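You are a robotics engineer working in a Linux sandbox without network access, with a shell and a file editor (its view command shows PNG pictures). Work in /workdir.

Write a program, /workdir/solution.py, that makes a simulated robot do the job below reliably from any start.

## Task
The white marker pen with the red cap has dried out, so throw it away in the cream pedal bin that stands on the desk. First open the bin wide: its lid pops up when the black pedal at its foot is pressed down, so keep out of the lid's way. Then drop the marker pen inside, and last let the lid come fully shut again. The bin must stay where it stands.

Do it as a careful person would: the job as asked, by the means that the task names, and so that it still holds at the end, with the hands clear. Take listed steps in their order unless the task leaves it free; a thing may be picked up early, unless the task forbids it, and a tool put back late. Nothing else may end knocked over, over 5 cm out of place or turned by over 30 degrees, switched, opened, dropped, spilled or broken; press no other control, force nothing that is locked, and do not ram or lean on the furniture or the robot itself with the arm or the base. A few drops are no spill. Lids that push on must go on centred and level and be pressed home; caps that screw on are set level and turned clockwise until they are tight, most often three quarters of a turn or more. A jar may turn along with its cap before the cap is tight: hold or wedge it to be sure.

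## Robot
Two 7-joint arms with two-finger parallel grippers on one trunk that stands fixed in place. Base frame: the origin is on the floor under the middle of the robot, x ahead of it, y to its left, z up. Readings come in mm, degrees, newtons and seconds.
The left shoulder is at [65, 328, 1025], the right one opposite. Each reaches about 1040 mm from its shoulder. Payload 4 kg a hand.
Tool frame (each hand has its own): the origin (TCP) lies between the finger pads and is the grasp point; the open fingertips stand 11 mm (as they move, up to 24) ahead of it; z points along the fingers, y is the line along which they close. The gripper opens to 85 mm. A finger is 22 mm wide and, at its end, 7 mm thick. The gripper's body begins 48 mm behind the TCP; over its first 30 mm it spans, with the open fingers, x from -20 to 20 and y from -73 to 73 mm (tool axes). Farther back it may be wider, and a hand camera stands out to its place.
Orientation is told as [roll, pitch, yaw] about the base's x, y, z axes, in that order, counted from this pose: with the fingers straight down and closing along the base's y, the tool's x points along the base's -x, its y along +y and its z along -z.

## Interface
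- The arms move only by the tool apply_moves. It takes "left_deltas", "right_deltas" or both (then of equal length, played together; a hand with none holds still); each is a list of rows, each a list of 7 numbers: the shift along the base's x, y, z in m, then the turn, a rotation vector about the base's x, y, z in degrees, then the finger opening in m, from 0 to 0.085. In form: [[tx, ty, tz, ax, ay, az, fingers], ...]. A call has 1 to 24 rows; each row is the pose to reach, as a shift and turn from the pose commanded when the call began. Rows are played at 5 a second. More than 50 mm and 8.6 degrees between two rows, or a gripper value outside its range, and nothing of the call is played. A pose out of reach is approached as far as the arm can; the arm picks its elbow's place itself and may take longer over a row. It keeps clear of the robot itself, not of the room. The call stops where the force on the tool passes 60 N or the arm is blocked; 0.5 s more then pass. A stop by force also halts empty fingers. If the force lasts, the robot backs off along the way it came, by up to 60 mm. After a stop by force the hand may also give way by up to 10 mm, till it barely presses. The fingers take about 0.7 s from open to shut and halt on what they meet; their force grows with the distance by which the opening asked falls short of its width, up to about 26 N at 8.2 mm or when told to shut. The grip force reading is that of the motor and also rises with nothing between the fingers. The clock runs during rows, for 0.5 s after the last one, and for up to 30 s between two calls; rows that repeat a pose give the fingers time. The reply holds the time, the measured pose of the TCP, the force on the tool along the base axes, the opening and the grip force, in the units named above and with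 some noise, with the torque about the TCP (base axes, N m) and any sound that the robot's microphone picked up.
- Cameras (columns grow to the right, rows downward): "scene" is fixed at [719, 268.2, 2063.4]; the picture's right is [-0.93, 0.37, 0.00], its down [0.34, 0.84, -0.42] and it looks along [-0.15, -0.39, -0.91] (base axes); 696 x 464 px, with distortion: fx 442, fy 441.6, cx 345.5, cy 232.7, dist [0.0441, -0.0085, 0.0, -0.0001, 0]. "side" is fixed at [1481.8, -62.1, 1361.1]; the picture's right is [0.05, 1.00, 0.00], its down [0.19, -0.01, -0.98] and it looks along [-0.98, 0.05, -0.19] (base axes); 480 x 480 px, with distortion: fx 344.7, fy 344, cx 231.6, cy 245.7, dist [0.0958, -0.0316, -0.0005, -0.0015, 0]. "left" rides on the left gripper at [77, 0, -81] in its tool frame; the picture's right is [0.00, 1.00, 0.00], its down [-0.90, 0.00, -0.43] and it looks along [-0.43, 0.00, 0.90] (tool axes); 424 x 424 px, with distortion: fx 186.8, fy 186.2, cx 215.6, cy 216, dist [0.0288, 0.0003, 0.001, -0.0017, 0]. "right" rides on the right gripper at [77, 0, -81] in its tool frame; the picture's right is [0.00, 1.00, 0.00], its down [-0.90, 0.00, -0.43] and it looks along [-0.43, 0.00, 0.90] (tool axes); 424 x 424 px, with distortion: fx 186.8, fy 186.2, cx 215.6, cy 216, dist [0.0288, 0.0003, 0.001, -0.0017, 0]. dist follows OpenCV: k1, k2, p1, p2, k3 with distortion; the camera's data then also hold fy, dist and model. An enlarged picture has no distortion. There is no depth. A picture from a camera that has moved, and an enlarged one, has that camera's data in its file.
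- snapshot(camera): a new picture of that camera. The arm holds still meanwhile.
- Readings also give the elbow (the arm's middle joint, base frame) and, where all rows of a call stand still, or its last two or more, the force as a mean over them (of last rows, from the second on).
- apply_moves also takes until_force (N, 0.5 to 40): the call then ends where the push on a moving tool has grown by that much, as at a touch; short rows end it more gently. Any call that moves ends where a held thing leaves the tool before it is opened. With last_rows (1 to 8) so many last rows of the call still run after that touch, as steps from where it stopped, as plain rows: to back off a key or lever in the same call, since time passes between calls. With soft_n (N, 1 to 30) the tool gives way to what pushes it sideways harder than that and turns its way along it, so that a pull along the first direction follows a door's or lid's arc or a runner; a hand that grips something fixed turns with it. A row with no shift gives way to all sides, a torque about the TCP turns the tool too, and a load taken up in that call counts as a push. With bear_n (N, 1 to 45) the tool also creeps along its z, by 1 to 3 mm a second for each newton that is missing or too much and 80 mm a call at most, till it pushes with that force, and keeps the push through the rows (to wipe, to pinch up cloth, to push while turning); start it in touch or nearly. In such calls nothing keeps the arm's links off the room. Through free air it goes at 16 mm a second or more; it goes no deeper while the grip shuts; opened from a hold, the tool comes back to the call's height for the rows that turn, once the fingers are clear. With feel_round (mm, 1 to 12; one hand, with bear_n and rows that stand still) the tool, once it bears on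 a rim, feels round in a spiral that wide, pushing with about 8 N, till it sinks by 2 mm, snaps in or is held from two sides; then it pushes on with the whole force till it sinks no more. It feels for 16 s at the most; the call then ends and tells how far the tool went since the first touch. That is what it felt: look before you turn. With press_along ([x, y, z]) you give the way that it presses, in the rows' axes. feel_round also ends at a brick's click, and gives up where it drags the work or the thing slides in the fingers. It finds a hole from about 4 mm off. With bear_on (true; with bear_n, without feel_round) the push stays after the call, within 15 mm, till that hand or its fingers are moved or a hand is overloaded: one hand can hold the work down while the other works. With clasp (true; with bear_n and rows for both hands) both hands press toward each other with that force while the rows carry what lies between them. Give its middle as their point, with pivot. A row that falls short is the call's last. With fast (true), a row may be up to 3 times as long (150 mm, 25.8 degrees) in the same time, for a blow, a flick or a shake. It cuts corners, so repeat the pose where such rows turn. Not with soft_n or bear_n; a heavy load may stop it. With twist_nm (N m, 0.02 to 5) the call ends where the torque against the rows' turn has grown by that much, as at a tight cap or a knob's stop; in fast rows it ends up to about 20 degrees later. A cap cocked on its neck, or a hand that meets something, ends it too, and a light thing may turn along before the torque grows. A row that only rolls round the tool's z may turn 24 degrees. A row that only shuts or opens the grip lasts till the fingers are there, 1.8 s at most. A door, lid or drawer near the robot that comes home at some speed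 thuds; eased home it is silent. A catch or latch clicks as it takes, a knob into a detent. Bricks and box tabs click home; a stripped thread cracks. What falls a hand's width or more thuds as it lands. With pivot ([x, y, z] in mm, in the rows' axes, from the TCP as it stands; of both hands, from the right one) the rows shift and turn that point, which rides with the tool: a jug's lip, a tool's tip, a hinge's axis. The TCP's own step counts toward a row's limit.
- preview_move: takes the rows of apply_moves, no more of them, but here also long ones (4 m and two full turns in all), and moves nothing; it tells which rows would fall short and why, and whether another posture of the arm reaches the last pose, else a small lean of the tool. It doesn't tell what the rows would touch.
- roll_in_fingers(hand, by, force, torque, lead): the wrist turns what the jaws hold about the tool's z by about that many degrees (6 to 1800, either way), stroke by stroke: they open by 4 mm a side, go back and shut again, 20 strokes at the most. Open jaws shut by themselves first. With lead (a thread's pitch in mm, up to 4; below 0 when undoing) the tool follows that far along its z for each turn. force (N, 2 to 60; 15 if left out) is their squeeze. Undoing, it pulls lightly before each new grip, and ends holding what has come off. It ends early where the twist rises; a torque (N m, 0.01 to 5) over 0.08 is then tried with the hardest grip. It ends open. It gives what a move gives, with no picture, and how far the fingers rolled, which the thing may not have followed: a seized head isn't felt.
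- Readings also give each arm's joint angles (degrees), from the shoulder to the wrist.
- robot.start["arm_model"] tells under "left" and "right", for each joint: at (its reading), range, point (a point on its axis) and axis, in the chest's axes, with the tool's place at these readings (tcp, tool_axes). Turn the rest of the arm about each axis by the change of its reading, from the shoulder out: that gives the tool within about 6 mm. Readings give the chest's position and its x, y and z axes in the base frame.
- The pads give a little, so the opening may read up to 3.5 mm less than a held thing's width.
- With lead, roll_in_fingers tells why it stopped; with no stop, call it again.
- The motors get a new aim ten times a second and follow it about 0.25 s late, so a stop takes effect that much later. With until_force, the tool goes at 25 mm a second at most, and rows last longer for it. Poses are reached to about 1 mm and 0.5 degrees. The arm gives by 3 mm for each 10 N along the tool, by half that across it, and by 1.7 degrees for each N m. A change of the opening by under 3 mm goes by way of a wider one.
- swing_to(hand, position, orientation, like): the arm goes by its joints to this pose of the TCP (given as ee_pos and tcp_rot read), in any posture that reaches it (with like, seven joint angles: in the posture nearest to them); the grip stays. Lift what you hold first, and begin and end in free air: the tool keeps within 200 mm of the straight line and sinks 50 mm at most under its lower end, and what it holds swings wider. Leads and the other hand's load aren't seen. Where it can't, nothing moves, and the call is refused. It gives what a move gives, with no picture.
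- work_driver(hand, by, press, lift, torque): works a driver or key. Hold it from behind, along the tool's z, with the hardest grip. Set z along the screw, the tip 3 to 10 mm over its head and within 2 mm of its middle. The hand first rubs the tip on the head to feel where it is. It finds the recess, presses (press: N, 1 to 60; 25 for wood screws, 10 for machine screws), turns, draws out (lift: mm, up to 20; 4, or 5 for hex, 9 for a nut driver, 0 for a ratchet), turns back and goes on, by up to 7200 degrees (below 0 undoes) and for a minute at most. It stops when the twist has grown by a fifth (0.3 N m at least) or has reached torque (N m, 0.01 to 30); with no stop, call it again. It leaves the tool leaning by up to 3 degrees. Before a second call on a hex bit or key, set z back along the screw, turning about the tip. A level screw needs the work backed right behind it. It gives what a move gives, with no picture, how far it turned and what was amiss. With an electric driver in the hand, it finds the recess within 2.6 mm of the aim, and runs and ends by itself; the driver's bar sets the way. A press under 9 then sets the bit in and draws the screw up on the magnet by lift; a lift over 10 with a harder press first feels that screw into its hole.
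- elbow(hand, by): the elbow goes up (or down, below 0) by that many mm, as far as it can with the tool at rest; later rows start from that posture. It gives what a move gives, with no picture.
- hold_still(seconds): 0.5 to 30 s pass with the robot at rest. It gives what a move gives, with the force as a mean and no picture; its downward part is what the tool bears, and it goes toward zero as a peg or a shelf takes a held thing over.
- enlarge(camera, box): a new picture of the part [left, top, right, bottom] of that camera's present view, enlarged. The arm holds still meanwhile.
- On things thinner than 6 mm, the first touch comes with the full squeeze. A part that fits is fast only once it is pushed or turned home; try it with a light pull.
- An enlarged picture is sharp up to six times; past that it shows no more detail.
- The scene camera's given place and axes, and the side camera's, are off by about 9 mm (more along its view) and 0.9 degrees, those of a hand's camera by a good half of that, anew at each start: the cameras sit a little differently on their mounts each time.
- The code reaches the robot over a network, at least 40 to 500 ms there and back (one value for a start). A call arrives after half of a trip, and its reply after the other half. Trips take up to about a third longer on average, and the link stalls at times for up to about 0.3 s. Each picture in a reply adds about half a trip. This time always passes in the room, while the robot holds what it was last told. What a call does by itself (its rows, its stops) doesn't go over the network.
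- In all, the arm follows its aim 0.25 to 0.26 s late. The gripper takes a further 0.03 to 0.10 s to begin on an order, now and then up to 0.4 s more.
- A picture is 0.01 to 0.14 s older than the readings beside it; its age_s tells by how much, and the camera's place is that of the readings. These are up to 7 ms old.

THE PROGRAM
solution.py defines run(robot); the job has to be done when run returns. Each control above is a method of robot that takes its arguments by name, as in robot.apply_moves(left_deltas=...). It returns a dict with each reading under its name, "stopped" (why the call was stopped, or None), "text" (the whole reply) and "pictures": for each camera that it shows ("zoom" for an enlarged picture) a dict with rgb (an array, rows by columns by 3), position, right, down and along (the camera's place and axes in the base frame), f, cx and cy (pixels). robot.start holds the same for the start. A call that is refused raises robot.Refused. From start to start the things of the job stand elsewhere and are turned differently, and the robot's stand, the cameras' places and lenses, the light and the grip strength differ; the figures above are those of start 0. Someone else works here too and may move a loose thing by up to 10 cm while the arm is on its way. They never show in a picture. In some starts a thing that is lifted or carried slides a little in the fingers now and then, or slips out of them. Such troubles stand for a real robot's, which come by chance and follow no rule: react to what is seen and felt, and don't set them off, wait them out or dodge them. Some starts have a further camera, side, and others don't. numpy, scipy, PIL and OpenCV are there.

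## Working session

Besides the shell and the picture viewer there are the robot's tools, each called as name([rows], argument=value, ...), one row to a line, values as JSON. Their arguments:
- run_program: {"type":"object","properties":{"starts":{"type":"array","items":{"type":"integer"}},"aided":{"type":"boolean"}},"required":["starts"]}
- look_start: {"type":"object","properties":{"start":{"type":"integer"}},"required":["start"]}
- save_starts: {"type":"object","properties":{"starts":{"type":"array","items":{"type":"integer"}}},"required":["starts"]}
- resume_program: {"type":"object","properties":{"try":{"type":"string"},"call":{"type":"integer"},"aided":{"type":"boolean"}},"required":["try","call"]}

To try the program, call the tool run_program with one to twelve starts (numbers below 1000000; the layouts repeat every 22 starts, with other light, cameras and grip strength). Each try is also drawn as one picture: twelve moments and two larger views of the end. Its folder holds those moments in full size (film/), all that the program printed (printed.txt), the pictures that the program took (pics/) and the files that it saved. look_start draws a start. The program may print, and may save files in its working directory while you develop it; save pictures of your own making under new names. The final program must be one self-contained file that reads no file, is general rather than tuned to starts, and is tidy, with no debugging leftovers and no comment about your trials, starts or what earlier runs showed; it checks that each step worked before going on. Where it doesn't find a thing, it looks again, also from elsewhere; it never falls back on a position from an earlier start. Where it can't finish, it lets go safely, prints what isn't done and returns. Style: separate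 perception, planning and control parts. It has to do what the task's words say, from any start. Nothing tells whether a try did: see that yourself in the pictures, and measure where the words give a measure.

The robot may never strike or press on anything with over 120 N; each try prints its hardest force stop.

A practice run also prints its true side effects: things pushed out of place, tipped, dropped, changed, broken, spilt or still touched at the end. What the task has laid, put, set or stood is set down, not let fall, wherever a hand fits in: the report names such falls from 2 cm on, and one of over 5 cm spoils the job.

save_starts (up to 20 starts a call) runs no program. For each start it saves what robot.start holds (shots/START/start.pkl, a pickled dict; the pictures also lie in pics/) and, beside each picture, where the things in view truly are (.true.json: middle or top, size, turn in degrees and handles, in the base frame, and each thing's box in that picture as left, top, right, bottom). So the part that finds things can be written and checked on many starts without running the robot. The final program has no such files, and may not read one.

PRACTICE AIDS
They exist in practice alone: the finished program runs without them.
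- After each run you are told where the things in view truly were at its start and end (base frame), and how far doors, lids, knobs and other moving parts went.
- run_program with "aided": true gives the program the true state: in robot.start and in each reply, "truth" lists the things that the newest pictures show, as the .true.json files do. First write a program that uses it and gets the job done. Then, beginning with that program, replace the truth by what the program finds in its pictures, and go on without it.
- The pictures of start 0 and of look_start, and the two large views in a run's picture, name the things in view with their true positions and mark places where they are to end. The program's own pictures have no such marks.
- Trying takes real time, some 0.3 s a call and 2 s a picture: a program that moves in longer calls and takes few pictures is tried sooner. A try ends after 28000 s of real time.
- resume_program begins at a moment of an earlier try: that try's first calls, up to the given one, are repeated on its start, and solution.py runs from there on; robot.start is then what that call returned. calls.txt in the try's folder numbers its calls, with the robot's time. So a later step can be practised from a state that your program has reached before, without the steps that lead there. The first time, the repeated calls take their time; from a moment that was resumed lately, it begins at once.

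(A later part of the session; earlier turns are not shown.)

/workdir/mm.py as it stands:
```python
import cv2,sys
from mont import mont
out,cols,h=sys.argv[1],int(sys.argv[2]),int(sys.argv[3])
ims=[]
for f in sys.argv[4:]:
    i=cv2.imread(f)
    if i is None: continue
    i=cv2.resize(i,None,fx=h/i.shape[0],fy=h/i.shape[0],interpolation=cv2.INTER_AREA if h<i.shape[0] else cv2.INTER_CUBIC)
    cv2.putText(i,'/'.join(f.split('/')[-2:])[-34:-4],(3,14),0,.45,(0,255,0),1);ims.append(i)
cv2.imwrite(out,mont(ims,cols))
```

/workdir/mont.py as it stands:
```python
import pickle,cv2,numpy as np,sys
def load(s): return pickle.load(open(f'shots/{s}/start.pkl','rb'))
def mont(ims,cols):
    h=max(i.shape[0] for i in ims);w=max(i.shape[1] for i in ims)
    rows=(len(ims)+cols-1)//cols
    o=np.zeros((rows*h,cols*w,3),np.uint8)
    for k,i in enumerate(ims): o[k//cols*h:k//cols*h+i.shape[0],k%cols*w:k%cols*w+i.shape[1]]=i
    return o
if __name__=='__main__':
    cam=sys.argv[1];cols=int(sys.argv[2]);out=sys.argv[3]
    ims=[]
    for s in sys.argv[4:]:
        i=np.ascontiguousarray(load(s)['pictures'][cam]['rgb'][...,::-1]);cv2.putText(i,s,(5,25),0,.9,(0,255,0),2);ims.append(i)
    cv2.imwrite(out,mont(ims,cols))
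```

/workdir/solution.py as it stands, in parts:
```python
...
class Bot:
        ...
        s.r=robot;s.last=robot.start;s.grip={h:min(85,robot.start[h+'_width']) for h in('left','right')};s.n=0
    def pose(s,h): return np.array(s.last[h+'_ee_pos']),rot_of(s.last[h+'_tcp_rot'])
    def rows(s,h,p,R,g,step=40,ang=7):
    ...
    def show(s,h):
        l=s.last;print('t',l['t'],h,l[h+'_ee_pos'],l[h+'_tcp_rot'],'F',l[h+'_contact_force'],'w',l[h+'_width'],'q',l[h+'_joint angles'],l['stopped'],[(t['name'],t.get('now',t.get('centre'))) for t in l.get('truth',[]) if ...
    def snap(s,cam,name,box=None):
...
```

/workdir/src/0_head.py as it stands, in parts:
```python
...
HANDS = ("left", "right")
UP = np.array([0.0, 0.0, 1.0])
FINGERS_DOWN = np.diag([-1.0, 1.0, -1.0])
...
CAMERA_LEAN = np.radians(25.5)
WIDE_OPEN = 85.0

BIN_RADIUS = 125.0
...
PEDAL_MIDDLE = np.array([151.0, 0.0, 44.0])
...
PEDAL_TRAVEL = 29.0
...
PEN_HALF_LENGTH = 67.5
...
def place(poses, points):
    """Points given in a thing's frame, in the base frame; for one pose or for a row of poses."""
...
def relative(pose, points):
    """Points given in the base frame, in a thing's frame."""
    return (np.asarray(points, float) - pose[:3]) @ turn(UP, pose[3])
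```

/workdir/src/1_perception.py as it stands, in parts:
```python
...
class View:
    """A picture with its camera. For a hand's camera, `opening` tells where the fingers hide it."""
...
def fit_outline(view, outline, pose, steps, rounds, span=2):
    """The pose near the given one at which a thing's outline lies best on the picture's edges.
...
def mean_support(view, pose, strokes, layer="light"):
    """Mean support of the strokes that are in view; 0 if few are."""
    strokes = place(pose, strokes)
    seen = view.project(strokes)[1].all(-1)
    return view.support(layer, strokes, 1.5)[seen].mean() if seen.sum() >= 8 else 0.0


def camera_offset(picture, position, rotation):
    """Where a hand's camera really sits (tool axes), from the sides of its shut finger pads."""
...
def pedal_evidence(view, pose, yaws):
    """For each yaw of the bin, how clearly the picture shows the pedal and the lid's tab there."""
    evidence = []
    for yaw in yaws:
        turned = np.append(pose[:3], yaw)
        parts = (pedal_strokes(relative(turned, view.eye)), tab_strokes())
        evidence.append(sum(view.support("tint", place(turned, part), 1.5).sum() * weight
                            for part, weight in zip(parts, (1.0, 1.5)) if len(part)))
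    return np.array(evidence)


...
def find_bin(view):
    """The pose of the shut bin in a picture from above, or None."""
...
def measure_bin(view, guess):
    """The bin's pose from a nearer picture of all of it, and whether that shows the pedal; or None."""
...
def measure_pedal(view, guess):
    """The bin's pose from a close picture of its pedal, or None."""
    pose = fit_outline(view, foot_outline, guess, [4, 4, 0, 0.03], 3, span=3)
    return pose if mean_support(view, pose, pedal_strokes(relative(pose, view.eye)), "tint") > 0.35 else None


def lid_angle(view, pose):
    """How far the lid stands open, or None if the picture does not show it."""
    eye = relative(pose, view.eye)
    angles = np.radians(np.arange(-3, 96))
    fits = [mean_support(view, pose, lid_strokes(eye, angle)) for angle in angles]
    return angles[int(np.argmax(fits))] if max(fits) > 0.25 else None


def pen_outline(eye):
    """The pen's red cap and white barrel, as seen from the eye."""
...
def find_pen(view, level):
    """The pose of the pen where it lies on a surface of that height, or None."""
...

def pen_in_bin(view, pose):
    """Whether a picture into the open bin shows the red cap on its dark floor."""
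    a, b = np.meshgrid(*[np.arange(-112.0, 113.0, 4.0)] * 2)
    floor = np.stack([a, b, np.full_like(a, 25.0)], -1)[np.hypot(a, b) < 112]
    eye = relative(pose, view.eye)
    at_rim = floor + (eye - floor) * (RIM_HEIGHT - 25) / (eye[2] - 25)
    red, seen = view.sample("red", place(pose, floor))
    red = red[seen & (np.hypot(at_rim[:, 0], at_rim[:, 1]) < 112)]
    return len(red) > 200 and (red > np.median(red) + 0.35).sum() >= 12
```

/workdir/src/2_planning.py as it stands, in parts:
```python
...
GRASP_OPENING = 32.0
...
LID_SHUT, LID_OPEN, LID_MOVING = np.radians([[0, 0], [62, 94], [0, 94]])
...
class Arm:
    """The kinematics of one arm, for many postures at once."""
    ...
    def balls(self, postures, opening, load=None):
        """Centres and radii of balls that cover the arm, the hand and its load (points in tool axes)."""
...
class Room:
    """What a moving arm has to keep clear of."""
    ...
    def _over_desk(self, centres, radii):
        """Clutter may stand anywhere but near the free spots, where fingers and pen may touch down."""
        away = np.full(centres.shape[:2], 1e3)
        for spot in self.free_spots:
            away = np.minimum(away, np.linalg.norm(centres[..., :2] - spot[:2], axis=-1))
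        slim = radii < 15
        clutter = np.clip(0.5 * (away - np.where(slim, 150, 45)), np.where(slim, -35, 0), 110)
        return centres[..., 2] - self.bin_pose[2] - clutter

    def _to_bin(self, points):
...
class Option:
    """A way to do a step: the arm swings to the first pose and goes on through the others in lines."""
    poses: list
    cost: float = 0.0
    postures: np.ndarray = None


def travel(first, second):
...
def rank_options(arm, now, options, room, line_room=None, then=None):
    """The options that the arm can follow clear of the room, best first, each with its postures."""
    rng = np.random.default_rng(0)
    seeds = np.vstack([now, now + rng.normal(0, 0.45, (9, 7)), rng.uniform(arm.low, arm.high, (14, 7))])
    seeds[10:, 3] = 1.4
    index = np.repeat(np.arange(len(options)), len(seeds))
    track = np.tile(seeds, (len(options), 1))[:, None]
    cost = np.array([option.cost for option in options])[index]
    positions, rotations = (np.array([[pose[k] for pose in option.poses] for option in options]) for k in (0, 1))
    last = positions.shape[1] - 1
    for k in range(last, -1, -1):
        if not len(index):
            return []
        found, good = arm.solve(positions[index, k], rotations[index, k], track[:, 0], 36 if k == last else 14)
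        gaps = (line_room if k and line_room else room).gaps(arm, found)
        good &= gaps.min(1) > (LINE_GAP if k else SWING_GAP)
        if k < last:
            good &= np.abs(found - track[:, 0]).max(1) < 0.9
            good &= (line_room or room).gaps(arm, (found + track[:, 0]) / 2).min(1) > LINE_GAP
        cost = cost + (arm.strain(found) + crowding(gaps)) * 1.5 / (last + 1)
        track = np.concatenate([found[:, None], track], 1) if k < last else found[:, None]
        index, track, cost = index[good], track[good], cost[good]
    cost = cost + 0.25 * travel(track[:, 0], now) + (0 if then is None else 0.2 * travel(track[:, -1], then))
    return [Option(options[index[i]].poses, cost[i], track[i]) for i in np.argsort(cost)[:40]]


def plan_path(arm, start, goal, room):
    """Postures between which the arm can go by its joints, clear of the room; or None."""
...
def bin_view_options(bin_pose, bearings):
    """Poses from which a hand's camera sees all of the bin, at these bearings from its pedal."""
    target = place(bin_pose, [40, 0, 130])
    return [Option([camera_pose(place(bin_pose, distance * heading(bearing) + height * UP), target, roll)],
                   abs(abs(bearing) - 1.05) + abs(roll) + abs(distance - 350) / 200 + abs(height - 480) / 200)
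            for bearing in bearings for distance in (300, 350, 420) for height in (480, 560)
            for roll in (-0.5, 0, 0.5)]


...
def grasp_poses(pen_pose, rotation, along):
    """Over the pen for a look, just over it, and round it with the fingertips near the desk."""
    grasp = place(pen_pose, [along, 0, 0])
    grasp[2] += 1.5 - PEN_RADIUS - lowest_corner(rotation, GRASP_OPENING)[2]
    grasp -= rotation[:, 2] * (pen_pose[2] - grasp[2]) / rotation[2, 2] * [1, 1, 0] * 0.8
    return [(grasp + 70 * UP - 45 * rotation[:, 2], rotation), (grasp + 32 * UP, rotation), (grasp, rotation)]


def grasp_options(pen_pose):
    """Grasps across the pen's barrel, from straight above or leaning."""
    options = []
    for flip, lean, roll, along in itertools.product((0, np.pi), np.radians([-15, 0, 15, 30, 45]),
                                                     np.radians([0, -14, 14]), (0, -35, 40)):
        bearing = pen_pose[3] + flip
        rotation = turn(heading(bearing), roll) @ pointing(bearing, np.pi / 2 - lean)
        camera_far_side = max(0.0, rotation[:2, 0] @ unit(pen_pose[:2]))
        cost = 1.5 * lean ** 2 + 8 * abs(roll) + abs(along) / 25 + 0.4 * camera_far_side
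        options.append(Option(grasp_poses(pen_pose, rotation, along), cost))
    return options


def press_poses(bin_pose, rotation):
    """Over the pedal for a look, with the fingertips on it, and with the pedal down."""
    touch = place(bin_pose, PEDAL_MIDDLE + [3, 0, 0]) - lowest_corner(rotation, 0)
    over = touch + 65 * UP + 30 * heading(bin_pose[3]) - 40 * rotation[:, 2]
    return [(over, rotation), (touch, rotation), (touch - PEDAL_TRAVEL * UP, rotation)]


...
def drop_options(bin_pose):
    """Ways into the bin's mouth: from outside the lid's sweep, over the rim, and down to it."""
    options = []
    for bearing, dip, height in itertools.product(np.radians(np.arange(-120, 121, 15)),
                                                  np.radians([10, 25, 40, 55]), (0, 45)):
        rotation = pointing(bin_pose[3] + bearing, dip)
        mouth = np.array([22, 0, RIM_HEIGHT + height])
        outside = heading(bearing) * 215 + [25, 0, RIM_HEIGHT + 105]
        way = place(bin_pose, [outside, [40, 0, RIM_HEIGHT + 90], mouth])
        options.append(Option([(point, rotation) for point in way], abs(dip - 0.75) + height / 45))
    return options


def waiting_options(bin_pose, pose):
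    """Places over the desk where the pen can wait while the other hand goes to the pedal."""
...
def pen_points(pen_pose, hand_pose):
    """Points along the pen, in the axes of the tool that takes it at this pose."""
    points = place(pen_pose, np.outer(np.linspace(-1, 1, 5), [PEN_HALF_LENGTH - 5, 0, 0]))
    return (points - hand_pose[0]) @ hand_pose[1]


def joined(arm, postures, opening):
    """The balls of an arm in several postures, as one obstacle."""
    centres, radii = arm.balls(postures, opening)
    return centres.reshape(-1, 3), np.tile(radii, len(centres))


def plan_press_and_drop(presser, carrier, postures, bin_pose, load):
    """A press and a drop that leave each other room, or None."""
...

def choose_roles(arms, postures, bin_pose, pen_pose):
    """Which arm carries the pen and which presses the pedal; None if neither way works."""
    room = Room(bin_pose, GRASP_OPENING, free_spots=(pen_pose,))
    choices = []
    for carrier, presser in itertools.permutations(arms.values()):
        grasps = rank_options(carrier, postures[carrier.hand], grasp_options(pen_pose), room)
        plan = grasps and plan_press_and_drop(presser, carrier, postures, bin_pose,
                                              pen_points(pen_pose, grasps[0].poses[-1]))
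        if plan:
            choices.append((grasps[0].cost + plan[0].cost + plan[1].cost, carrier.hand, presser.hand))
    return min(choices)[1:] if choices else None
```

```bash
cd /workdir && python - <<'E'
import pickle,numpy as np
st=pickle.load(open('shots/0/start.pkl','rb'))
print([k for k in st])
print(st['arm_model']['left']['range'])
print({k:(v if k!='rgb' else v.shape) for k,v in st['pictures']['left'].items()})
E
cat > src/3_control.py <<'E'
# --------------------------------------------------------------------------------------------------
# Control
# --------------------------------------------------------------------------------------------------

TOUCH_FORCE = 3.0
PEDAL_FORCES = (15.0, 32.0)
PEN_WIDTHS = (12.0, 24.0)
ROUGH_DOUBT = 35.0
ATTEMPTS = 6


class Failure(Exception):
    """A step did not work out."""


class Body:
    """The robot's two arms, with their grippers, and its cameras."""

    def __init__(self, robot):
        self.robot = robot
        self.readings = robot.start
        self.arms = {hand: Arm(robot.start, hand) for hand in HANDS}
        self.fixed_cameras = [name for name in ("scene", "side") if name in robot.start["pictures"]]
        self.openings = dict.fromkeys(HANDS, WIDE_OPEN)
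        self.camera_offsets = dict.fromkeys(HANDS, np.zeros(3))
        self.loads = {}

    def pose(self, hand):
        rotation = Rotation.from_euler("xyz", self.readings[hand + "_tcp_rot"], degrees=True)
        return np.array(self.readings[hand + "_ee_pos"]), rotation.as_matrix() @ FINGERS_DOWN

    def height(self, hand):
        return self.readings[hand + "_ee_pos"][2]

    def posture(self, hand):
        return np.radians(self.readings[hand + "_joint angles"])

    def width(self, hand):
        return self.readings[hand + "_width"]

    def push(self, hand):
        """How hard the hand presses down."""
        return self.readings[hand + "_contact_force"][2]

    def look(self, camera):
        picture = self.robot.snapshot(camera=camera)["pictures"][camera]
        if camera not in HANDS:
            return View(picture)
        return View(picture, self.pose(camera)[1] @ self.camera_offsets[camera], self.width(camera))

    def magnify(self, camera, box):
        return self.robot.enlarge(camera=camera, box=[int(edge) for edge in box])["pictures"]["zoom"]

    def calibrate_camera(self, hand):
        self.grip(hand, 0.0)
        offset = camera_offset(self.magnify(hand, FINGER_BOX), *self.pose(hand))
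        if offset is not None:
            self.camera_offsets[hand] = offset

    def _command(self, control, **arguments):
        """Runs a control. Only a stop that was asked for is no failure, and is reported as True."""
        try:
            self.readings = control(**arguments)
        except self.robot.Refused as refusal:
            raise Failure(f"a move was refused ({refusal})")
        for hand in [hand for hand in self.loads if self.width(hand) < PEN_WIDTHS[0]]:
            del self.loads[hand]
            raise Failure("the pen slipped out of the fingers")
        if self.readings["stopped"] and "until_force" not in arguments:
            raise Failure(f"a move was stopped ({self.readings['stopped']})")
        return bool(self.readings["stopped"])

    def shift(self, hand, way, spin=np.zeros(3), step=25.0, rest=0, **limits):
        """Moves the tool by a way and a rotation vector, in rows of at most `step`."""
        count = int(np.clip(np.ceil(max(np.linalg.norm(way) / step, np.linalg.norm(spin) / 0.1)), 1, 24 - rest))
        shares = list(np.arange(1, count + 1) / count) + [1.0] * rest
        rows = [[*(share * way / 1000), *np.degrees(share * spin), self.openings[hand] / 1000] for share in shares]
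        return self._command(self.robot.apply_moves, **{hand + "_deltas": np.array(rows).tolist()}, **limits)

    def line(self, hand, pose, **options):
        position, rotation = self.pose(hand)
        spin = Rotation.from_matrix(pose[1] @ rotation.T).as_rotvec()
        stopped = self.shift(hand, pose[0] - position, spin, **options)
        if not stopped and np.linalg.norm(self.pose(hand)[0] - pose[0]) > 15:
            raise Failure(f"the {hand} hand fell short of its goal")
        return stopped

    def touch_down(self, hand, pose, beyond):
        """Goes to the pose, and at most that much lower, till the hand meets something."""
        return self.line(hand, (pose[0] - beyond * UP, pose[1]), step=2.5, until_force=TOUCH_FORCE)

    def grip(self, hand, opening):
        self.openings[hand] = opening
        self.shift(hand, np.zeros(3), rest=2)

    def swing(self, hand, path):
        """Goes by the joints through the postures of a path."""
        for start, goal in zip([self.posture(hand)] + path, path):
            count = int(np.ceil(np.abs(goal - start).max() / np.radians(40)))
            for posture in np.linspace(start, goal, count + 1)[1:]:
                position, rotation = self.arms[hand].pose(posture)
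                angles = Rotation.from_matrix(rotation @ FINGERS_DOWN).as_euler("xyz", degrees=True)
                self._command(self.robot.swing_to, hand=hand, position=position.tolist(),
                              orientation=angles.tolist(), like=np.degrees(posture).tolist())


class Job:
    """The steps of the job. Each checks that it worked, and raises Failure if it did not."""

    def __init__(self, body):
        self.body = body
        self.carrier, self.presser = HANDS
        self.bin = self.bin_from_above = self.pen = None
        self.doubt = ROUGH_DOUBT
        self.lid = LID_SHUT
        self.grasp = None
        self.ways_out = {hand: [] for hand in HANDS}
        self.pen_dropped = False

    # Moving about

    def room(self, hand, **changes):
        other, = set(HANDS) - {hand}
        body = self.body
        spots = [place(self.bin, PEDAL_MIDDLE)] + ([] if self.pen is None else [self.pen])
        obstacle = joined(body.arms[other], body.posture(other), body.openings[other], body.loads.get(other))
        room = Room(self.bin, body.openings[hand], body.loads.get(hand), self.lid, obstacle, spots, self.doubt)
        return replace(room, **changes)

    def rank(self, hand, options, room=None, **extras):
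        return rank_options(self.body.arms[hand], self.body.posture(hand), options, room or self.room(hand), **extras)

    def travel(self, hand, posture):
        path = plan_path(self.body.arms[hand], self.body.posture(hand), posture, self.room(hand))
        if path:
            self.body.swing(hand, path)
        return bool(path)

    def begin(self, hand, ranked, purpose):
        """Swings to the first pose of the best option that the arm can get to."""
        for option in ranked[:30:5]:
            if self.travel(hand, option.postures[0]):
                return option
        raise Failure(f"the {hand} arm finds no way to {purpose}")

    def withdraw(self, hand):
        while self.ways_out[hand]:
            self.body.line(hand, self.ways_out[hand][-1])
            self.ways_out[hand].pop()

    def park(self):
        for hand in (self.presser, self.carrier, self.presser):
            home = self.body.arms[hand].home
            if hand not in self.body.loads and np.abs(self.body.posture(hand) - home).max() > 0.15:
                self.travel(hand, home)

    # Finding things

    def survey(self):
        view = self.body.look("scene")
        self.bin_from_above = find_bin(view)
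        if self.bin_from_above is None:
            raise Failure("the bin is not to be seen")
        self.bin, self.doubt = self.bin_from_above.copy(), ROUGH_DOUBT
        self.pen = find_pen(view, self.bin[2])
        if self.pen is None:
            raise Failure("the pen is not to be seen")
        postures = {hand: self.body.posture(hand) for hand in HANDS}
        roles = choose_roles(self.body.arms, postures, self.bin, self.pen)
        if roles is None:
            raise Failure("the pen and the pedal are not both in reach")
        self.carrier, self.presser = roles

    def inspect_bin(self, hand):
        for bearings in ([-60, -35, 35, 60], [-100, 100], [0]):
            self.begin(hand, self.rank(hand, bin_view_options(self.bin, np.radians(bearings))), "look at the bin")
            view = self.body.look(hand)
            measured = measure_bin(view, self.bin)
            if measured is not None and measured[1]:
                shift = np.append(measured[0][:3] - self.bin[:3], 0)
                self.bin, self.doubt = measured[0], 0.0
                pen = find_pen(view, self.bin[2])
                self.pen = self.pen + shift if pen is None else pen
                return
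        raise Failure("the bin's pedal is not to be seen")

    # The steps

    def hover_over_pen(self):
        hand, body = self.carrier, self.body
        for _ in range(4):
            grasp = self.begin(hand, self.rank(hand, grasp_options(self.pen)), "the pen")
            expected, self.pen = self.pen, find_pen(body.look(hand), self.bin[2])
            if self.pen is None:
                raise Failure("the pen is not where it was")
            if pen_distance(self.pen, expected) < 8:
                return grasp
        raise Failure("the pen does not lie still")

    def fetch_pen(self):
        hand, body = self.carrier, self.body
        body.grip(hand, GRASP_OPENING)
        planned = self.pen
        grasp = self.hover_over_pen()
        over, near, around = grasp.poses
        self.ways_out[hand] = [over]
        body.line(hand, near)
        seen = measure_pen(body.look(hand), self.pen)
        if seen is None:
            raise Failure("the pen is not under the fingers")
        self.pen = seen
        _, near, around = grasp_poses(seen, *grasp.choice)
        self.ways_out[hand] = [over, near]
        body.line(hand, (around[0] + 16 * UP, around[1]))
        body.touch_down(hand, around, 10)
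        if body.height(hand) > around[0][2] + 9:
            raise Failure("the fingers came down on something")
        body.shift(hand, 1.5 * UP)
        body.grip(hand, 0.0)
        if not PEN_WIDTHS[0] < body.width(hand) < PEN_WIDTHS[1]:
            body.grip(hand, GRASP_OPENING)
            raise Failure("the fingers missed the pen")
        body.loads[hand] = pen_points(seen, body.pose(hand))
        self.grasp = grasp
        self.withdraw(hand)

    def open_lid(self):
        hand, body = self.presser, self.body
        postures = {hand: body.posture(hand) for hand in HANDS}
        plan = plan_press_and_drop(body.arms[hand], body.arms[self.carrier], postures, self.bin,
                                   body.loads[self.carrier])
        if plan is None:
            raise Failure("the two arms find no room at the bin")
        press, drop = plan
        room = self.room(self.carrier, lid=LID_MOVING, other_arm=joined(body.arms[hand], press.postures, 0.0))
        waits = self.rank(self.carrier, waiting_options(self.bin, body.pose(self.carrier)), room, then=drop.postures[0])
        self.begin(self.carrier, waits, "clear the pedal")
        self.begin(hand, [press], "the pedal")
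        pose = measure_pedal(body.look(hand), self.bin)
        if pose is None:
            raise Failure("the pedal is not where it was")
        over, touch, _ = press_poses(pose, press.poses[0][1])
        near = (touch[0] + 14 * UP, touch[1])
        self.ways_out[hand] = [over, near]
        body.line(hand, near)
        if not body.touch_down(hand, touch, 12):
            raise Failure("the fingers missed the pedal")
        top, self.lid = body.height(hand), LID_MOVING
        body.shift(hand, -(PEDAL_TRAVEL + 3) * UP, step=3.0, rest=3)
        for _ in range(10):
            before = body.height(hand)
            body.shift(hand, -3.0 * UP, rest=3)
            if body.push(hand) > PEDAL_FORCES[1] or (body.push(hand) > PEDAL_FORCES[0] and before - body.height(hand) < 1):
                break
        if top - body.height(hand) < PEDAL_TRAVEL - 5 or body.push(hand) < PEDAL_FORCES[0]:
            raise Failure("the pedal did not go all the way down")
        lid_angle(body.look("scene"), self.bin_from_above)

    def drop_pen(self):
        hand, body = self.carrier, self.body
        room = self.room(hand, opening=WIDE_OPEN)
        drops = self.rank(hand, drop_options(self.bin), room, line_room=replace(room, lid=LID_OPEN))
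        outside, over, mouth = self.begin(hand, drops, "the bin's mouth").poses
        lid_angle(body.look(hand), self.bin)
        self.ways_out[hand] = [outside]
        body.line(hand, over)
        self.ways_out[hand] = [outside, over]
        body.line(hand, mouth)
        del body.loads[hand]
        body.grip(hand, WIDE_OPEN)
        self.pen_dropped = True
        pen_in_bin(body.look(hand), self.bin)
        body.line(hand, self.ways_out[hand].pop())
        pen_in_bin(body.look(hand), self.bin)

    def release_lid(self):
        self.withdraw(self.carrier)
        if self.lid is not LID_SHUT:
            self.body.line(self.presser, self.ways_out[self.presser][-1], step=2.5)
            self.lid = LID_SHUT
        self.withdraw(self.presser)

    def check_lid(self):
        lid_angle(self.body.look(self.carrier), self.bin)


def run(robot):
    body = Body(robot)
    job = Job(body)
    for hand in HANDS:
        body.calibrate_camera(hand)
    job.survey()
    job.inspect_bin(job.carrier)
    job.fetch_pen()
    job.open_lid()
    job.drop_pen()
    job.release_lid()
    job.check_lid()
    job.park()
E
python - <<'E'
import re
p='/workdir/src/2_planning.py';s=open(p).read()
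s=s.replace('''    cost: float = 0.0
    postures: np.ndarray = None
''','''    cost: float = 0.0
    choice: tuple = ()
    postures: np.ndarray = None
''')
s=s.replace("return [Option(options[index[i]].poses, cost[i], track[i]) for i in np.argsort(cost)[:40]]","return [replace(options[index[i]], cost=cost[i], postures=track[i]) for i in np.argsort(cost)[:40]]")
s=s.replace("options.append(Option(grasp_poses(pen_pose, rotation, along), cost))","options.append(Option(grasp_poses(pen_pose, rotation, along), cost, (rotation, along)))")
s=s.replace('''def joined(arm, postures, opening):
    """The balls of an arm in several postures, as one obstacle."""
    centres, radii = arm.balls(postures, opening)''','''def joined(arm, postures, opening, load=None):
    """The balls of an arm in several postures, as one obstacle."""
    centres, radii = arm.balls(postures, opening, load)''')
i=s.index('def choose_roles')
s=s[:i]+'''def choose_roles(arms, postures, bin_pose, pen_pose):
    """Which arm carries the pen, the nearer one if it can, and which presses; None if neither way works."""
    room = Room(bin_pose, GRASP_OPENING, free_spots=(pen_pose,))
    by_distance = sorted(arms.values(), key=lambda arm: np.linalg.norm(arm.points[1] - pen_pose[:3]))
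    for carrier, presser in itertools.permutations(by_distance):
        grasps = rank_options(carrier, postures[carrier.hand], grasp_options(pen_pose), room)
        if grasps and plan_press_and_drop(presser, carrier, postures, bin_pose,
                                          pen_points(pen_pose, grasps[0].poses[-1])):
            return carrier.hand, presser.hand
    return None


'''
open(p,'w').write(s)
p='/workdir/src/1_perception.py';s=open(p).read()
s=s.replace('''def pen_in_bin(''','''def measure_pen(view, guess):
    """The pen's pose from a close picture in which the fingers may hide much of it, or None."""
    pose = fit_outline(view, pen_outline, guess, [2, 2, 0, 0.03], 3, span=3)
    support = [mean_support(view, pose, strokes, layer) for layer, strokes in pen_outline(relative(pose, view.eye)).items()]
    return pose if max(support) > 0.3 else None


def pen_distance(first, second):
    """How far the pen's ends lie apart in two poses."""
    ends = np.outer([-1, 1], [PEN_HALF_LENGTH, 0, 0])
    return np.linalg.norm((place(first, ends) - place(second, ends))[:, :2], axis=1).max()


def pen_in_bin(''')
open(p,'w').write(s)
p='/workdir/src/0_head.py';s=open(p).read()
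s=s.replace("WIDE_OPEN = 85.0\n","FINGER_BOX = (156, 205, 276, 325)\nWIDE_OPEN = 85.0\n")
open(p,'w').write(s)
E
cat > src/9_debug.py <<'E'


import time as _time, pickle as _pickle
np.set_printoptions(suppress=True, precision=1, linewidth=200)
_S = {'truth': {}, 'n': 0}
def _fmt(v):
    if isinstance(v, np.ndarray) and v.shape == (4,): return str(np.append(v[:3], np.degrees(v[3])))
    if isinstance(v, tuple): return '(' + ', '.join(_fmt(x) for x in v) + ')'
    if isinstance(v, Option): return 'opt c%.1f q%s' % (v.cost, np.round(np.degrees(v.postures[0])).astype(int).tolist())
    if isinstance(v, list) and v and isinstance(v[0], Option): return '%d opts, %s' % (len(v), _fmt(v[0]))
    if isinstance(v, list) and v and isinstance(v[0], np.ndarray): return str(np.round(np.degrees(v)).astype(int).tolist())
    return str(v)
def _log(*a):
    with open('log.txt', 'a') as f: print(*a, file=f)
def _wrapf(name):
    f = globals()[name]
    def g(*a, **k):
        t = _time.process_time(); r = f(*a, **k)
        extra = ''
        if a and isinstance(a[0], View):
            _S['n'] += 1; v = a[0]; sl = v._slopes; ly = v.layers
            _pickle.dump((getattr(v, '_args', None), a[1:], r), open('p%02d_%s.pkl' % (_S['n'], name), 'wb')); extra = ' #%d' % _S['n']
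        _log('   %s%s -> %s [%.1fs]' % (name, extra, '%.1f deg' % np.degrees(r) if name == 'lid_angle' and r is not None else _fmt(r), _time.process_time() - t)); return r
    globals()[name] = g
for _n in ('find_bin measure_bin measure_pedal find_pen measure_pen lid_angle pen_in_bin camera_offset choose_roles plan_path plan_press_and_drop rank_options').split():
    if _n in globals(): _wrapf(_n)
_vi = View.__init__
def _vinit(self, *a, **k): _vi(self, *a, **k); self._args = (a, k)
View.__init__ = _vinit
def _wrapm(name):
    f = getattr(Job, name)
    def g(self, *a, **k):
        _log('##', name, [x for x in a if isinstance(x, str)], 't', self.body.readings['t'])
        try: return f(self, *a, **k)
        except Failure as e: _log('!! FAILURE in', name, e); raise
    setattr(Job, name, g)
for _n in [n for n in vars(Job) if not n.startswith('_') and n not in ('room', 'rank', 'travel') and callable(getattr(Job, n))]: _wrapm(_n)
_cmd = Body._command
def _command(self, control, **k):
    hand = k.get('hand') or ('left' if 'left_deltas' in k else 'right')
    try: return _cmd(self, control, **k)
    finally:
        r = self.readings; other, = set(HANDS) - {hand}
        tr = [(t['name'], t['now'] if 'now' in t else (t.get('centre'), t.get('yaw'))) for t in r.get('truth', []) if t['name'] in ('pedal bin lid', 'marker pen')]
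        dq = ' dq %.0f' % np.abs(np.array(k['like']) - r[hand + '_joint angles']).max() if 'like' in k else ''
        _log('  t', r['t'], hand[0], 'swing' if 'hand' in k else 'line', r[hand + '_ee_pos'], 'F', r[hand + '_contact_force'], 'w', r[hand + '_width'], 'q', np.round(r[hand + '_joint angles']).astype(int).tolist(), dq, '| other z %.1f F %.1f' % (r[other + '_ee_pos'][2], r[other + '_contact_force'][2]), (r['stopped'] or '')[:110], [l for l in r['text'].split('\n') if 'heard' in l] or '', tr or '')
        _pickle.dump({a: b for a, b in r.items() if a not in ('pictures', 'text')}, open('states.pkl', 'ab'))
Body._command = _command
E
cat > build.sh <<'E'
#!/bin/bash
cd /workdir
cat src/0_head.py src/1_perception.py src/2_planning.py src/3_control.py > solution.py
[ "$1" = dev ] && cat src/9_debug.py >> solution.py
python -c "import ast;ast.parse(open('solution.py').read())" && wc -l solution.py
E
chmod +x build.sh; ./build.sh dev
```

```text
['stopped', 'text', 't', 'left_ee_pos', 'left_tcp_rot', 'left_contact_force', 'left_wrist_torque', 'left_width', 'left_gripper_force', 'left_joint angles', 'left_elbow', 'right_ee_pos', 'right_tcp_rot', 'right_contact_force', 'right_wrist_torque', 'right_width', 'right_gripper_force', 'right_joint angles', 'right_elbow', 'chest position', 'chest axes', 'pictures', 'arm_model']
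[[-175.0, 175.0], [-126.0, 126.0], [-175.0, 175.0], [2.0, 145.0], [-175.0, 175.0], [-117.0, 117.0], [-175.0, 175.0]]
{'position': array([ 297.2,  335.3, 1211. ]), 'right': array([-1.e-03,  1.e+00,  5.e-04]), 'down': array([9.027e-01, 8.000e-04, 4.302e-01]), 'along': array([ 4.302e-01,  8.000e-04, -9.027e-01]), 'f': 186.8, 'cx': 215.6, 'cy': 216.0, 'fy': 186.2, 'dist': array([ 0.0288,  0.0003,  0.001 , -0.0017,  0.    ]), 'model': 'radial', 'age_s': 0.114, 'rgb': (424, 424, 3)}
1099 solution.py
```

run_program(starts=[5], aided=true)

```text
start 5: the program crashed; ended at 47 s after 20 calls; force stops 0; side effects: none; picture: runs/008_start5/film.png
truly, at the start (base frame, mm): pedal bin lid middle [680.0, -99.0, 1113.0], turned to -0.0 degrees (shut 0.0, open 94.0); marker pen middle [615.0, 293.0, 759.0], turned -29.0 degrees
truly, at the end (base frame, mm): pedal bin lid middle [680.0, -99.0, 1113.0], turned to -0.0 degrees (shut 0.0, open 94.0); marker pen middle [615.0, 293.0, 759.0], turned -29.0 degrees; pedal middle [680.0, 50.0, 789.0], turned to -0.0 degrees (shut 0.0, open 6.0); alt key middle [830.0, 204.0, 770.0], slid to -0.0 (shut 0.0, open 3.0); fn key middle [830.0, 228.0, 770.0], slid to -0.0 (shut 0.0, open 3.0); ctrl key middle [830.0, 251.0, 770.0], slid to -0.0 (shut 0.0, open 3.0); space key middle [830.0, 133.0, 770.0], slid to -0.0 (shut 0.0, open 3.0); z key middle [849.0, 211.0, 770.0], slid to -0.0 (shut 0.0, open 3.0); x key middle [849.0, 192.0, 770.0], slid to -0.0 (shut 0.0, open 3.0); c key middle [849.0, 173.0, 770.0], slid to -0.0 (shut 0.0, open 3.0); shift key middle [849.0, 242.0, 770.0], slid to -0.0 (shut 0.0, open 3.0); v key middle [849.0, 154.0, 770.0], slid to -0.0 (shut 0.0, open 3.0); b key middle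 [849.0, 135.0, 770.0], slid to -0.0 (shut 0.0, open 3.0); s key middle [868.0, 202.0, 770.0], slid to -0.0 (shut 0.0, open 3.0); n key middle [849.0, 116.0, 770.0], slid to -0.0 (shut 0.0, open 3.0); a key middle [868.0, 221.0, 770.0], slid to -0.0 (shut 0.0, open 3.0)
truly, parts that move: pedal bin lid turns from 0 (shut) to 94 (open) degrees: -0 at the start, -0 to -0 on the way, -0 at the end; pedal turns from 0 (shut) to 6 (open) degrees: -0 at the start, -0 to -0 on the way, -0 at the end; alt key slides from 0 (shut) to 3 (open) mm: -0 at the start, -0 to -0 on the way, -0 at the end; fn key slides from 0 (shut) to 3 (open) mm: -0 at the start, -0 to -0 on the way, -0 at the end; ctrl key slides from 0 (shut) to 3 (open) mm: -0 at the start, -0 to -0 on the way, -0 at the end; space key slides from 0 (shut) to 3 (open) mm: -0 at the start, -0 to -0 on the way, -0 at the end; z key slides from 0 (shut) to 3 (open) mm: -0 at the start, -0 to -0 on the way, -0 at the end; x key slides from 0 (shut) to 3 (open) mm: -0 at the start, -0 to -0 on the way, -0 at the end
Traceback (most recent call last):
  File "solution.py", line 1045, in run
    job.inspect_bin(job.carrier)
    ~~~~~~~~~~~~~~~^^^^^^^^^^^^^
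  File "solution.py", line 1085, in g
    try: return f(self, *a, **k)
                ~^^^^^^^^^^^^^^^
  File "solution.py", line 937, in inspect_bin
    raise Failure("the bin's pedal is not to be seen")
<run_path>.Failure: the bin's pedal is not to be seen
```

```bash
cd /workdir && cat runs/008_start5/log.txt; ls runs/008_start5/pics; wc -l src/*
```

```text
  t 1.8 l line [373.8, 335.6, 1129.2] F [-0.3, -0.3, 0.9] w 0.0 q [109, -33, 67, 93, 31, 100, 140]  | other z 1129.3 F -0.2   [('pedal bin lid', -0.0), ('marker pen', ([615.0, 293.0, 759.0], -29.0))]
   camera_offset -> [ 2.4 -0.   6.6] [1.1s]
  t 5.2 r line [373.4, -335.3, 1129.3] F [0.1, 0.7, -0.4] w 0.2 q [117, -42, 60, 93, 37, 107, 128]  | other z 1129.2 F -1.0   [('pedal bin lid', -0.0), ('marker pen', ([615.0, 293.0, 759.0], -29.0))]
   camera_offset -> [ 0.4 -3.4 -2.1] [0.9s]
## survey [] t 5.2
   find_bin #1 -> [ 665. -103.  755.   90.] [1.1s]
   find_pen #2 -> [595.7 291.2 764.  -29.9] [0.1s]
   rank_options -> 40 opts, opt c1.3 q[134, -63, 91, 101, 70, 70, 156] [1.1s]
   rank_options -> 20 opts, opt c5.8 q[49, 61, -16, 49, 62, 79, -105] [1.6s]
   rank_options -> 40 opts, opt c3.0 q[50, 13, 60, 89, -61, 72, 82] [1.4s]
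   plan_press_and_drop -> (opt c5.8 q[49, 61, -16, 49, 62, 79, -105], opt c3.0 q[50, 13, 60, 89, -61, 72, 82]) [3.1s]
   choose_roles -> (left, right) [4.3s]
## inspect_bin ['left'] t 5.2
   rank_options -> 40 opts, opt c1.4 q[99, -40, 73, 129, -11, 5, 53] [0.6s]
## begin ['left', 'look at the bin'] t 5.2
   plan_path -> [[102, -33, 59, 106, 32, 67, 107], [97, -38, 71, 115, 10, 34, 72], [99, -40, 73, 129, -11, 5, 53]] [0.6s]
  t 15.9 l swing [434.4, 235.4, 1118.2] F [-0.4, -0.3, 0.9] w 0.0 q [101, -32, 60, 105, 30, 66, 108]  dq 1 | other z 1129.3 F -0.9   [('pedal bin lid', -0.0), ('marker pen', ([615.0, 293.0, 759.0], -29.0))]
  t 18.6 l swing [481.7, 191.0, 1120.5] F [0.4, -1.0, -1.4] w 0.0 q [97, -38, 71, 115, 10, 34, 72]  dq 0 | other z 1129.2 F -0.4   [('pedal bin lid', -0.0), ('marker pen', ([615.0, 293.0, 759.0], -29.0))]
  t 20.9 l swing [493.1, 148.4, 1132.9] F [-0.6, -0.4, -0.1] w 0.0 q [99, -40, 73, 129, -9, 5, 51]  dq 2 | other z 1129.3 F 0.1   [('pedal bin lid', -0.0), ('marker pen', ([615.0, 293.0, 759.0], -29.0))]
   measure_bin #3 -> ([ 681.  -102.   752.5   93.4], False) [0.9s]
   rank_options -> 38 opts, opt c3.1 q[79, 29, -13, 88, -105, -87, 84] [0.3s]
## begin ['left', 'look at the bin'] t 20.9
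   plan_path -> [[79, 29, -13, 88, -105, -87, 84]] [0.0s]
  t 24.7 l swing [518.1, 39.0, 1380.1] F [0.0, -0.7, 0.4] w 0.0 q [88, -16, 41, 115, -38, -24, 58]  dq 5 | other z 1129.3 F -0.7   [('pedal bin lid', -0.0), ('marker pen', ([615.0, 293.0, 759.0], -29.0))]
  t 27.4 l swing [460.1, -92.6, 1374.2] F [-0.4, 0.1, 0.1] w 0.0 q [84, 6, 14, 102, -73, -56, 73]  dq 2 | other z 1129.3 F 0.0   [('pedal bin lid', -0.0), ('marker pen', ([615.0, 293.0, 759.0], -29.0))]
  t 29.8 l swing [368.1, -132.3, 1138.8] F [0.3, 0.8, -0.1] w 0.0 q [79, 30, -14, 88, -104, -87, 84]  dq 1 | other z 1129.3 F 0.0   [('pedal bin lid', -0.0), ('marker pen', ([615.0, 293.0, 759.0], -29.0))]
   measure_bin #4 -> ([ 683.  -100.   752.5   80.6], False) [1.0s]
   rank_options -> 40 opts, opt c2.3 q[-18, 49, -9, 51, -58, 96, 103] [0.2s]
## begin ['left', 'look at the bin'] t 29.8
   plan_path -> [[25, -2, -14, 107, -69, -20, 93], [1, 11, -12, 79, -45, 36, 62], [-18, 49, -9, 51, -58, 96, 103]] [1.1s]
  t 34.9 l swing [534.5, -70.5, 1250.8] F [-0.1, 1.4, -0.1] w 0.0 q [52, 14, -13, 98, -87, -53, 88]  dq 0 | other z 1129.2 F 0.5   [('pedal bin lid', -0.0), ('marker pen', ([615.0, 293.0, 759.0], -29.0))]
  t 37.5 l swing [570.7, 47.7, 1320.5] F [-0.9, -0.4, -0.5] w 0.0 q [35, -2, -4, 108, -69, -21, 92]  dq 11 | other z 1129.3 F 0.6   [('pedal bin lid', -0.0), ('marker pen', ([615.0, 293.0, 759.0], -29.0))]
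  t 39.8 l swing [624.5, 22.1, 1342.9] F [-0.2, -0.5, 0.1] w 0.0 q [13, 4, -13, 93, -56, 8, 76]  dq 1 | other z 1129.2 F -0.5   [('pedal bin lid', -0.0), ('marker pen', ([615.0, 293.0, 759.0], -29.0))]
  t 42.0 l swing [659.0, 69.4, 1322.6] F [0.2, 0.0, -0.9] w 0.0 q [3, 11, -10, 79, -46, 36, 62]  dq 2 | other z 1129.3 F 0.4   [('pedal bin lid', -0.0), ('marker pen', ([615.0, 293.0, 759.0], -29.0))]
  t 44.4 l swing [688.5, 114.6, 1206.4] F [-1.0, -0.1, 1.0] w 0.0 q [-9, 30, -12, 64, -51, 66, 82]  dq 1 | other z 1129.2 F 0.4   [('pedal bin lid', -0.0), ('marker pen', ([615.0, 293.0, 759.0], -29.0))]
  t 46.8 l swing [665.0, 202.1, 1132.6] F [-0.4, 0.1, -1.0] w 0.0 q [-19, 49, -12, 51, -57, 96, 102]  dq 3 | other z 1129.3 F -0.1   [('pedal bin lid', -0.0), ('marker pen', ([615.0, 293.0, 759.0], -29.0))]
   measure_bin #5 -> ([ 680.  -101.   752.    90.3], False) [1.4s]
!! FAILURE in inspect_bin the bin's pedal is not to be seen
000_left.json
000_left.png
000_right.json
000_right.png
000_scene.json
000_scene.png
000_side.json
000_side.png
002_zoom.json
002_zoom.png
005_zoom.json
005_zoom.png
006_scene.json
006_scene.png
011_left.json
011_left.png
017_left.json
017_left.png
026_left.json
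026_left.png
   65 src/0_head.py
  333 src/1_perception.py
  354 src/2_planning.py
  299 src/3_control.py
   48 src/9_debug.py
 1099 total
```

```bash
cd /workdir && python mm.py v/a.png 3 500 runs/008_start5/pics/0{11,17,26}_left.png
```

```text
(no output)
```

View /workdir/v/a.png

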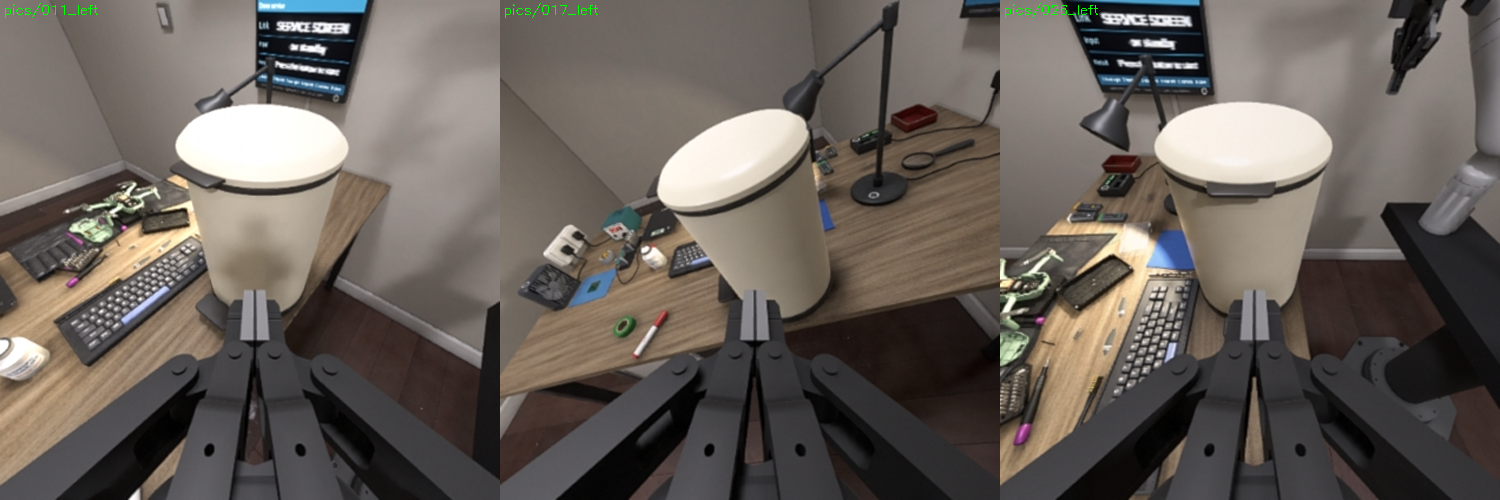

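```bash
cd /workdir && python - <<'E'
p='/workdir/src/2_planning.py';s=open(p).read()
s=s.replace("    target = place(bin_pose, [40, 0, 130])\n","    target = place(bin_pose, [25, 0, 10])\n")
s=s.replace('''        """Clutter may stand anywhere but near the free spots, where fingers and pen may touch down."""
''','''        """Clutter may stand anywhere but near the free spots, and tall things beyond those and the bin."""
''')
s=s.replace('''        return centres[..., 2] - self.bin_pose[2] - clutter
''','''        farthest = max(np.hypot(*spot[:2]) for spot in (self.bin_pose, *self.free_spots))
        tall = np.clip(4 * (np.hypot(centres[..., 0], centres[..., 1]) - farthest - 140), 0, 400)
        return centres[..., 2] - self.bin_pose[2] - clutter - tall
''')
open(p,'w').write(s)
p='/workdir/src/3_control.py';s=open(p).read()
s=s.replace('''    def inspect_bin(self, hand):
''','''    def inspect_bin(self, hand):
        self.body.grip(hand, WIDE_OPEN)
''')
open(p,'w').write(s)
E
./build.sh dev
```

```text
1102 solution.py
```

run_program(starts=[5], aided=true)

```text
start 5: the program crashed; ended at 37 s after 16 calls; force stops 0; side effects: none; picture: runs/009_start5/film.png
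truly, at the start (base frame, mm): pedal bin lid middle [680.0, -99.0, 1113.0], turned to -0.0 degrees (shut 0.0, open 94.0); marker pen middle [615.0, 293.0, 759.0], turned -29.0 degrees
truly, at the end (base frame, mm): pedal bin lid middle [680.0, -99.0, 1113.0], turned to -0.0 degrees (shut 0.0, open 94.0); marker pen middle [697.0, 290.0, 759.0], turned -27.0 degrees; insulating tape middle [660.0, 400.0, 759.0], turned 90.0 degrees; ctrl key middle [830.0, 251.0, 770.0], slid to -0.0 (shut 0.0, open 3.0); fn key middle [830.0, 228.0, 770.0], slid to -0.0 (shut 0.0, open 3.0); alt key middle [830.0, 204.0, 770.0], slid to -0.0 (shut 0.0, open 3.0); shift key middle [849.0, 242.0, 770.0], slid to -0.0 (shut 0.0, open 3.0); pedal middle [680.0, 50.0, 789.0], turned to -0.0 degrees (shut 0.0, open 6.0); z key middle [849.0, 211.0, 770.0], slid to -0.0 (shut 0.0, open 3.0); x key middle [849.0, 192.0, 770.0], slid to -0.0 (shut 0.0, open 3.0); caps key middle [868.0, 247.0, 770.0], slid to -0.0 (shut 0.0, open 3.0); c key middle [849.0, 173.0, 770.0], slid to -0.0 (shut 0.0, open 3.0); a key middle [868.0, 221.0, 770.0], slid to -0.0 (shut 0.0, open 3.0); space key middle [830.0, 133.0, 770.0], slid to -0.0 (shut 0.0, open 3.0); s key middle [868.0, 202.0, 770.0], slid to -0.0 (shut 0.0, open 3.0); v key middle [849.0, 154.0, 770.0], slid to -0.0 (shut 0.0, open 3.0)
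truly, parts that move: pedal bin lid turns from 0 (shut) to 94 (open) degrees: -0 at the start, -0 to -0 on the way, -0 at the end; pedal turns from 0 (shut) to 6 (open) degrees: -0 at the start, -0 to -0 on the way, -0 at the end; alt key slides from 0 (shut) to 3 (open) mm: -0 at the start, -0 to -0 on the way, -0 at the end; fn key slides from 0 (shut) to 3 (open) mm: -0 at the start, -0 to -0 on the way, -0 at the end; ctrl key slides from 0 (shut) to 3 (open) mm: -0 at the start, -0 to -0 on the way, -0 at the end; space key slides from 0 (shut) to 3 (open) mm: -0 at the start, -0 to -0 on the way, -0 at the end; x key slides from 0 (shut) to 3 (open) mm: -0 at the start, -0 to -0 on the way, -0 at the end; z key slides from 0 (shut) to 3 (open) mm: -0 at the start, -0 to -0 on the way, -0 at the end
Traceback (most recent call last):
  File "solution.py", line 1049, in run
    job.fetch_pen()
    ~~~~~~~~~~~~~^^
  File "solution.py", line 1088, in g
    try: return f(self, *a, **k)
                ~^^^^^^^^^^^^^^^
  File "solution.py", line 965, in fetch_pen
    raise Failure("the pen is not under the fingers")
<run_path>.Failure: the pen is not under the fingers
```

```bash
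cd /workdir && cut -c1-230 runs/009_start5/log.txt | sed 's/pedal bin //g; s/marker //g' | tail -n +13
```

```text
## inspect_bin ['left'] t 4.9
  t 16.1 l line [373.8, 335.6, 1129.2] F [-0.3, -0.1, -0.1] w 85.2 q [109, -33, 67, 93, 31, 100, 140]  | other z 1129.3 F -0.2   [('lid', -0.0), ('pen', ([615.0, 293.0, 759.0], -29.0))]
   rank_options -> 40 opts, opt c1.1 q[95, -35, 72, 124, -10, 17, 50] [0.9s]
## begin ['left', 'look at the bin'] t 16.1
   plan_path -> [[101, -31, 69, 99, 19, 74, 108], [97, -34, 72, 111, 4, 43, 78], [95, -35, 72, 124, -10, 17, 50]] [0.9s]
  t 20.4 l swing [421.4, 259.9, 1117.9] F [0.2, 0.5, 0.2] w 85.2 q [102, -31, 69, 99, 19, 74, 107]  dq 0 | other z 1129.3 F 0.0   [('lid', -0.0), ('pen', ([615.0, 293.0, 759.0], -29.0))]
  t 22.9 l swing [468.3, 191.5, 1124.0] F [-0.7, -0.3, -0.7] w 85.2 q [96, -34, 72, 111, 4, 43, 78]  dq 0 | other z 1129.3 F -0.4   [('lid', -0.0), ('pen', ([615.0, 293.0, 759.0], -29.0))]
  t 25.2 l swing [484.4, 157.8, 1128.0] F [-0.3, 0.1, 0.2] w 85.2 q [95, -35, 72, 124, -11, 18, 51]  dq 1 | other z 1129.3 F -0.4   [('lid', -0.0), ('pen', ([615.0, 293.0, 759.0], -29.0))]
   measure_bin #3 -> ([ 681.5 -103.5  751.5   89.4], True) [1.1s]
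   find_pen #4 -> None [0.0s]
## fetch_pen [] t 25.2
  t 28.5 l line [484.4, 157.7, 1128.1] F [0.2, -1.2, -0.4] w 31.9 q [95, -34, 72, 124, -11, 17, 51]  | other z 1129.3 F 0.4   [('lid', -0.0), ('pen', ([615.0, 293.0, 759.0], -29.0))]
## hover_over_pen [] t 28.5
   rank_options -> 40 opts, opt c1.5 q[140, -47, 116, 98, 48, 51, -8] [1.9s]
## begin ['left', 'the pen'] t 28.5
   plan_path -> [[140, -47, 116, 98, 48, 51, -8]] [0.0s]
  t 32.7 l swing [537.1, 197.5, 1025.1] F [-0.2, -0.2, 0.1] w 31.9 q [117, -41, 94, 111, 19, 34, 21]  dq 1 | other z 1129.3 F -0.5   [('lid', -0.0), ('pen', ([615.0, 293.0, 759.0], -29.0))]
  t 35.1 l swing [598.7, 298.3, 892.0] F [-0.3, 0.7, -1.4] w 31.9 q [139, -48, 115, 98, 49, 51, -9]  dq 1 | other z 1129.3 F -0.4   [('lid', -0.0), ('pen', ([615.0, 293.0, 759.0], -29.0))]
   find_pen #5 -> [618.3 293.  760.5 -30.1] [0.2s]
  t 37.1 l line [608.9, 292.4, 810.0] F [-0.5, 0.0, 1.1] w 31.9 q [144, -54, 123, 100, 58, 43, -15]  | other z 1129.3 F -0.4   [('lid', -0.0), ('pen', ([697.0, 290.0, 759.0], -27.0))]
   measure_pen #6 -> None [0.1s]
!! FAILURE in fetch_pen the pen is not under the fingers
```

```bash
cd /workdir && python mm.py v/a.png 3 500 $(ls runs/009_start5/pics/0*_left.png | tail -3)
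```

```text
(no output)
```

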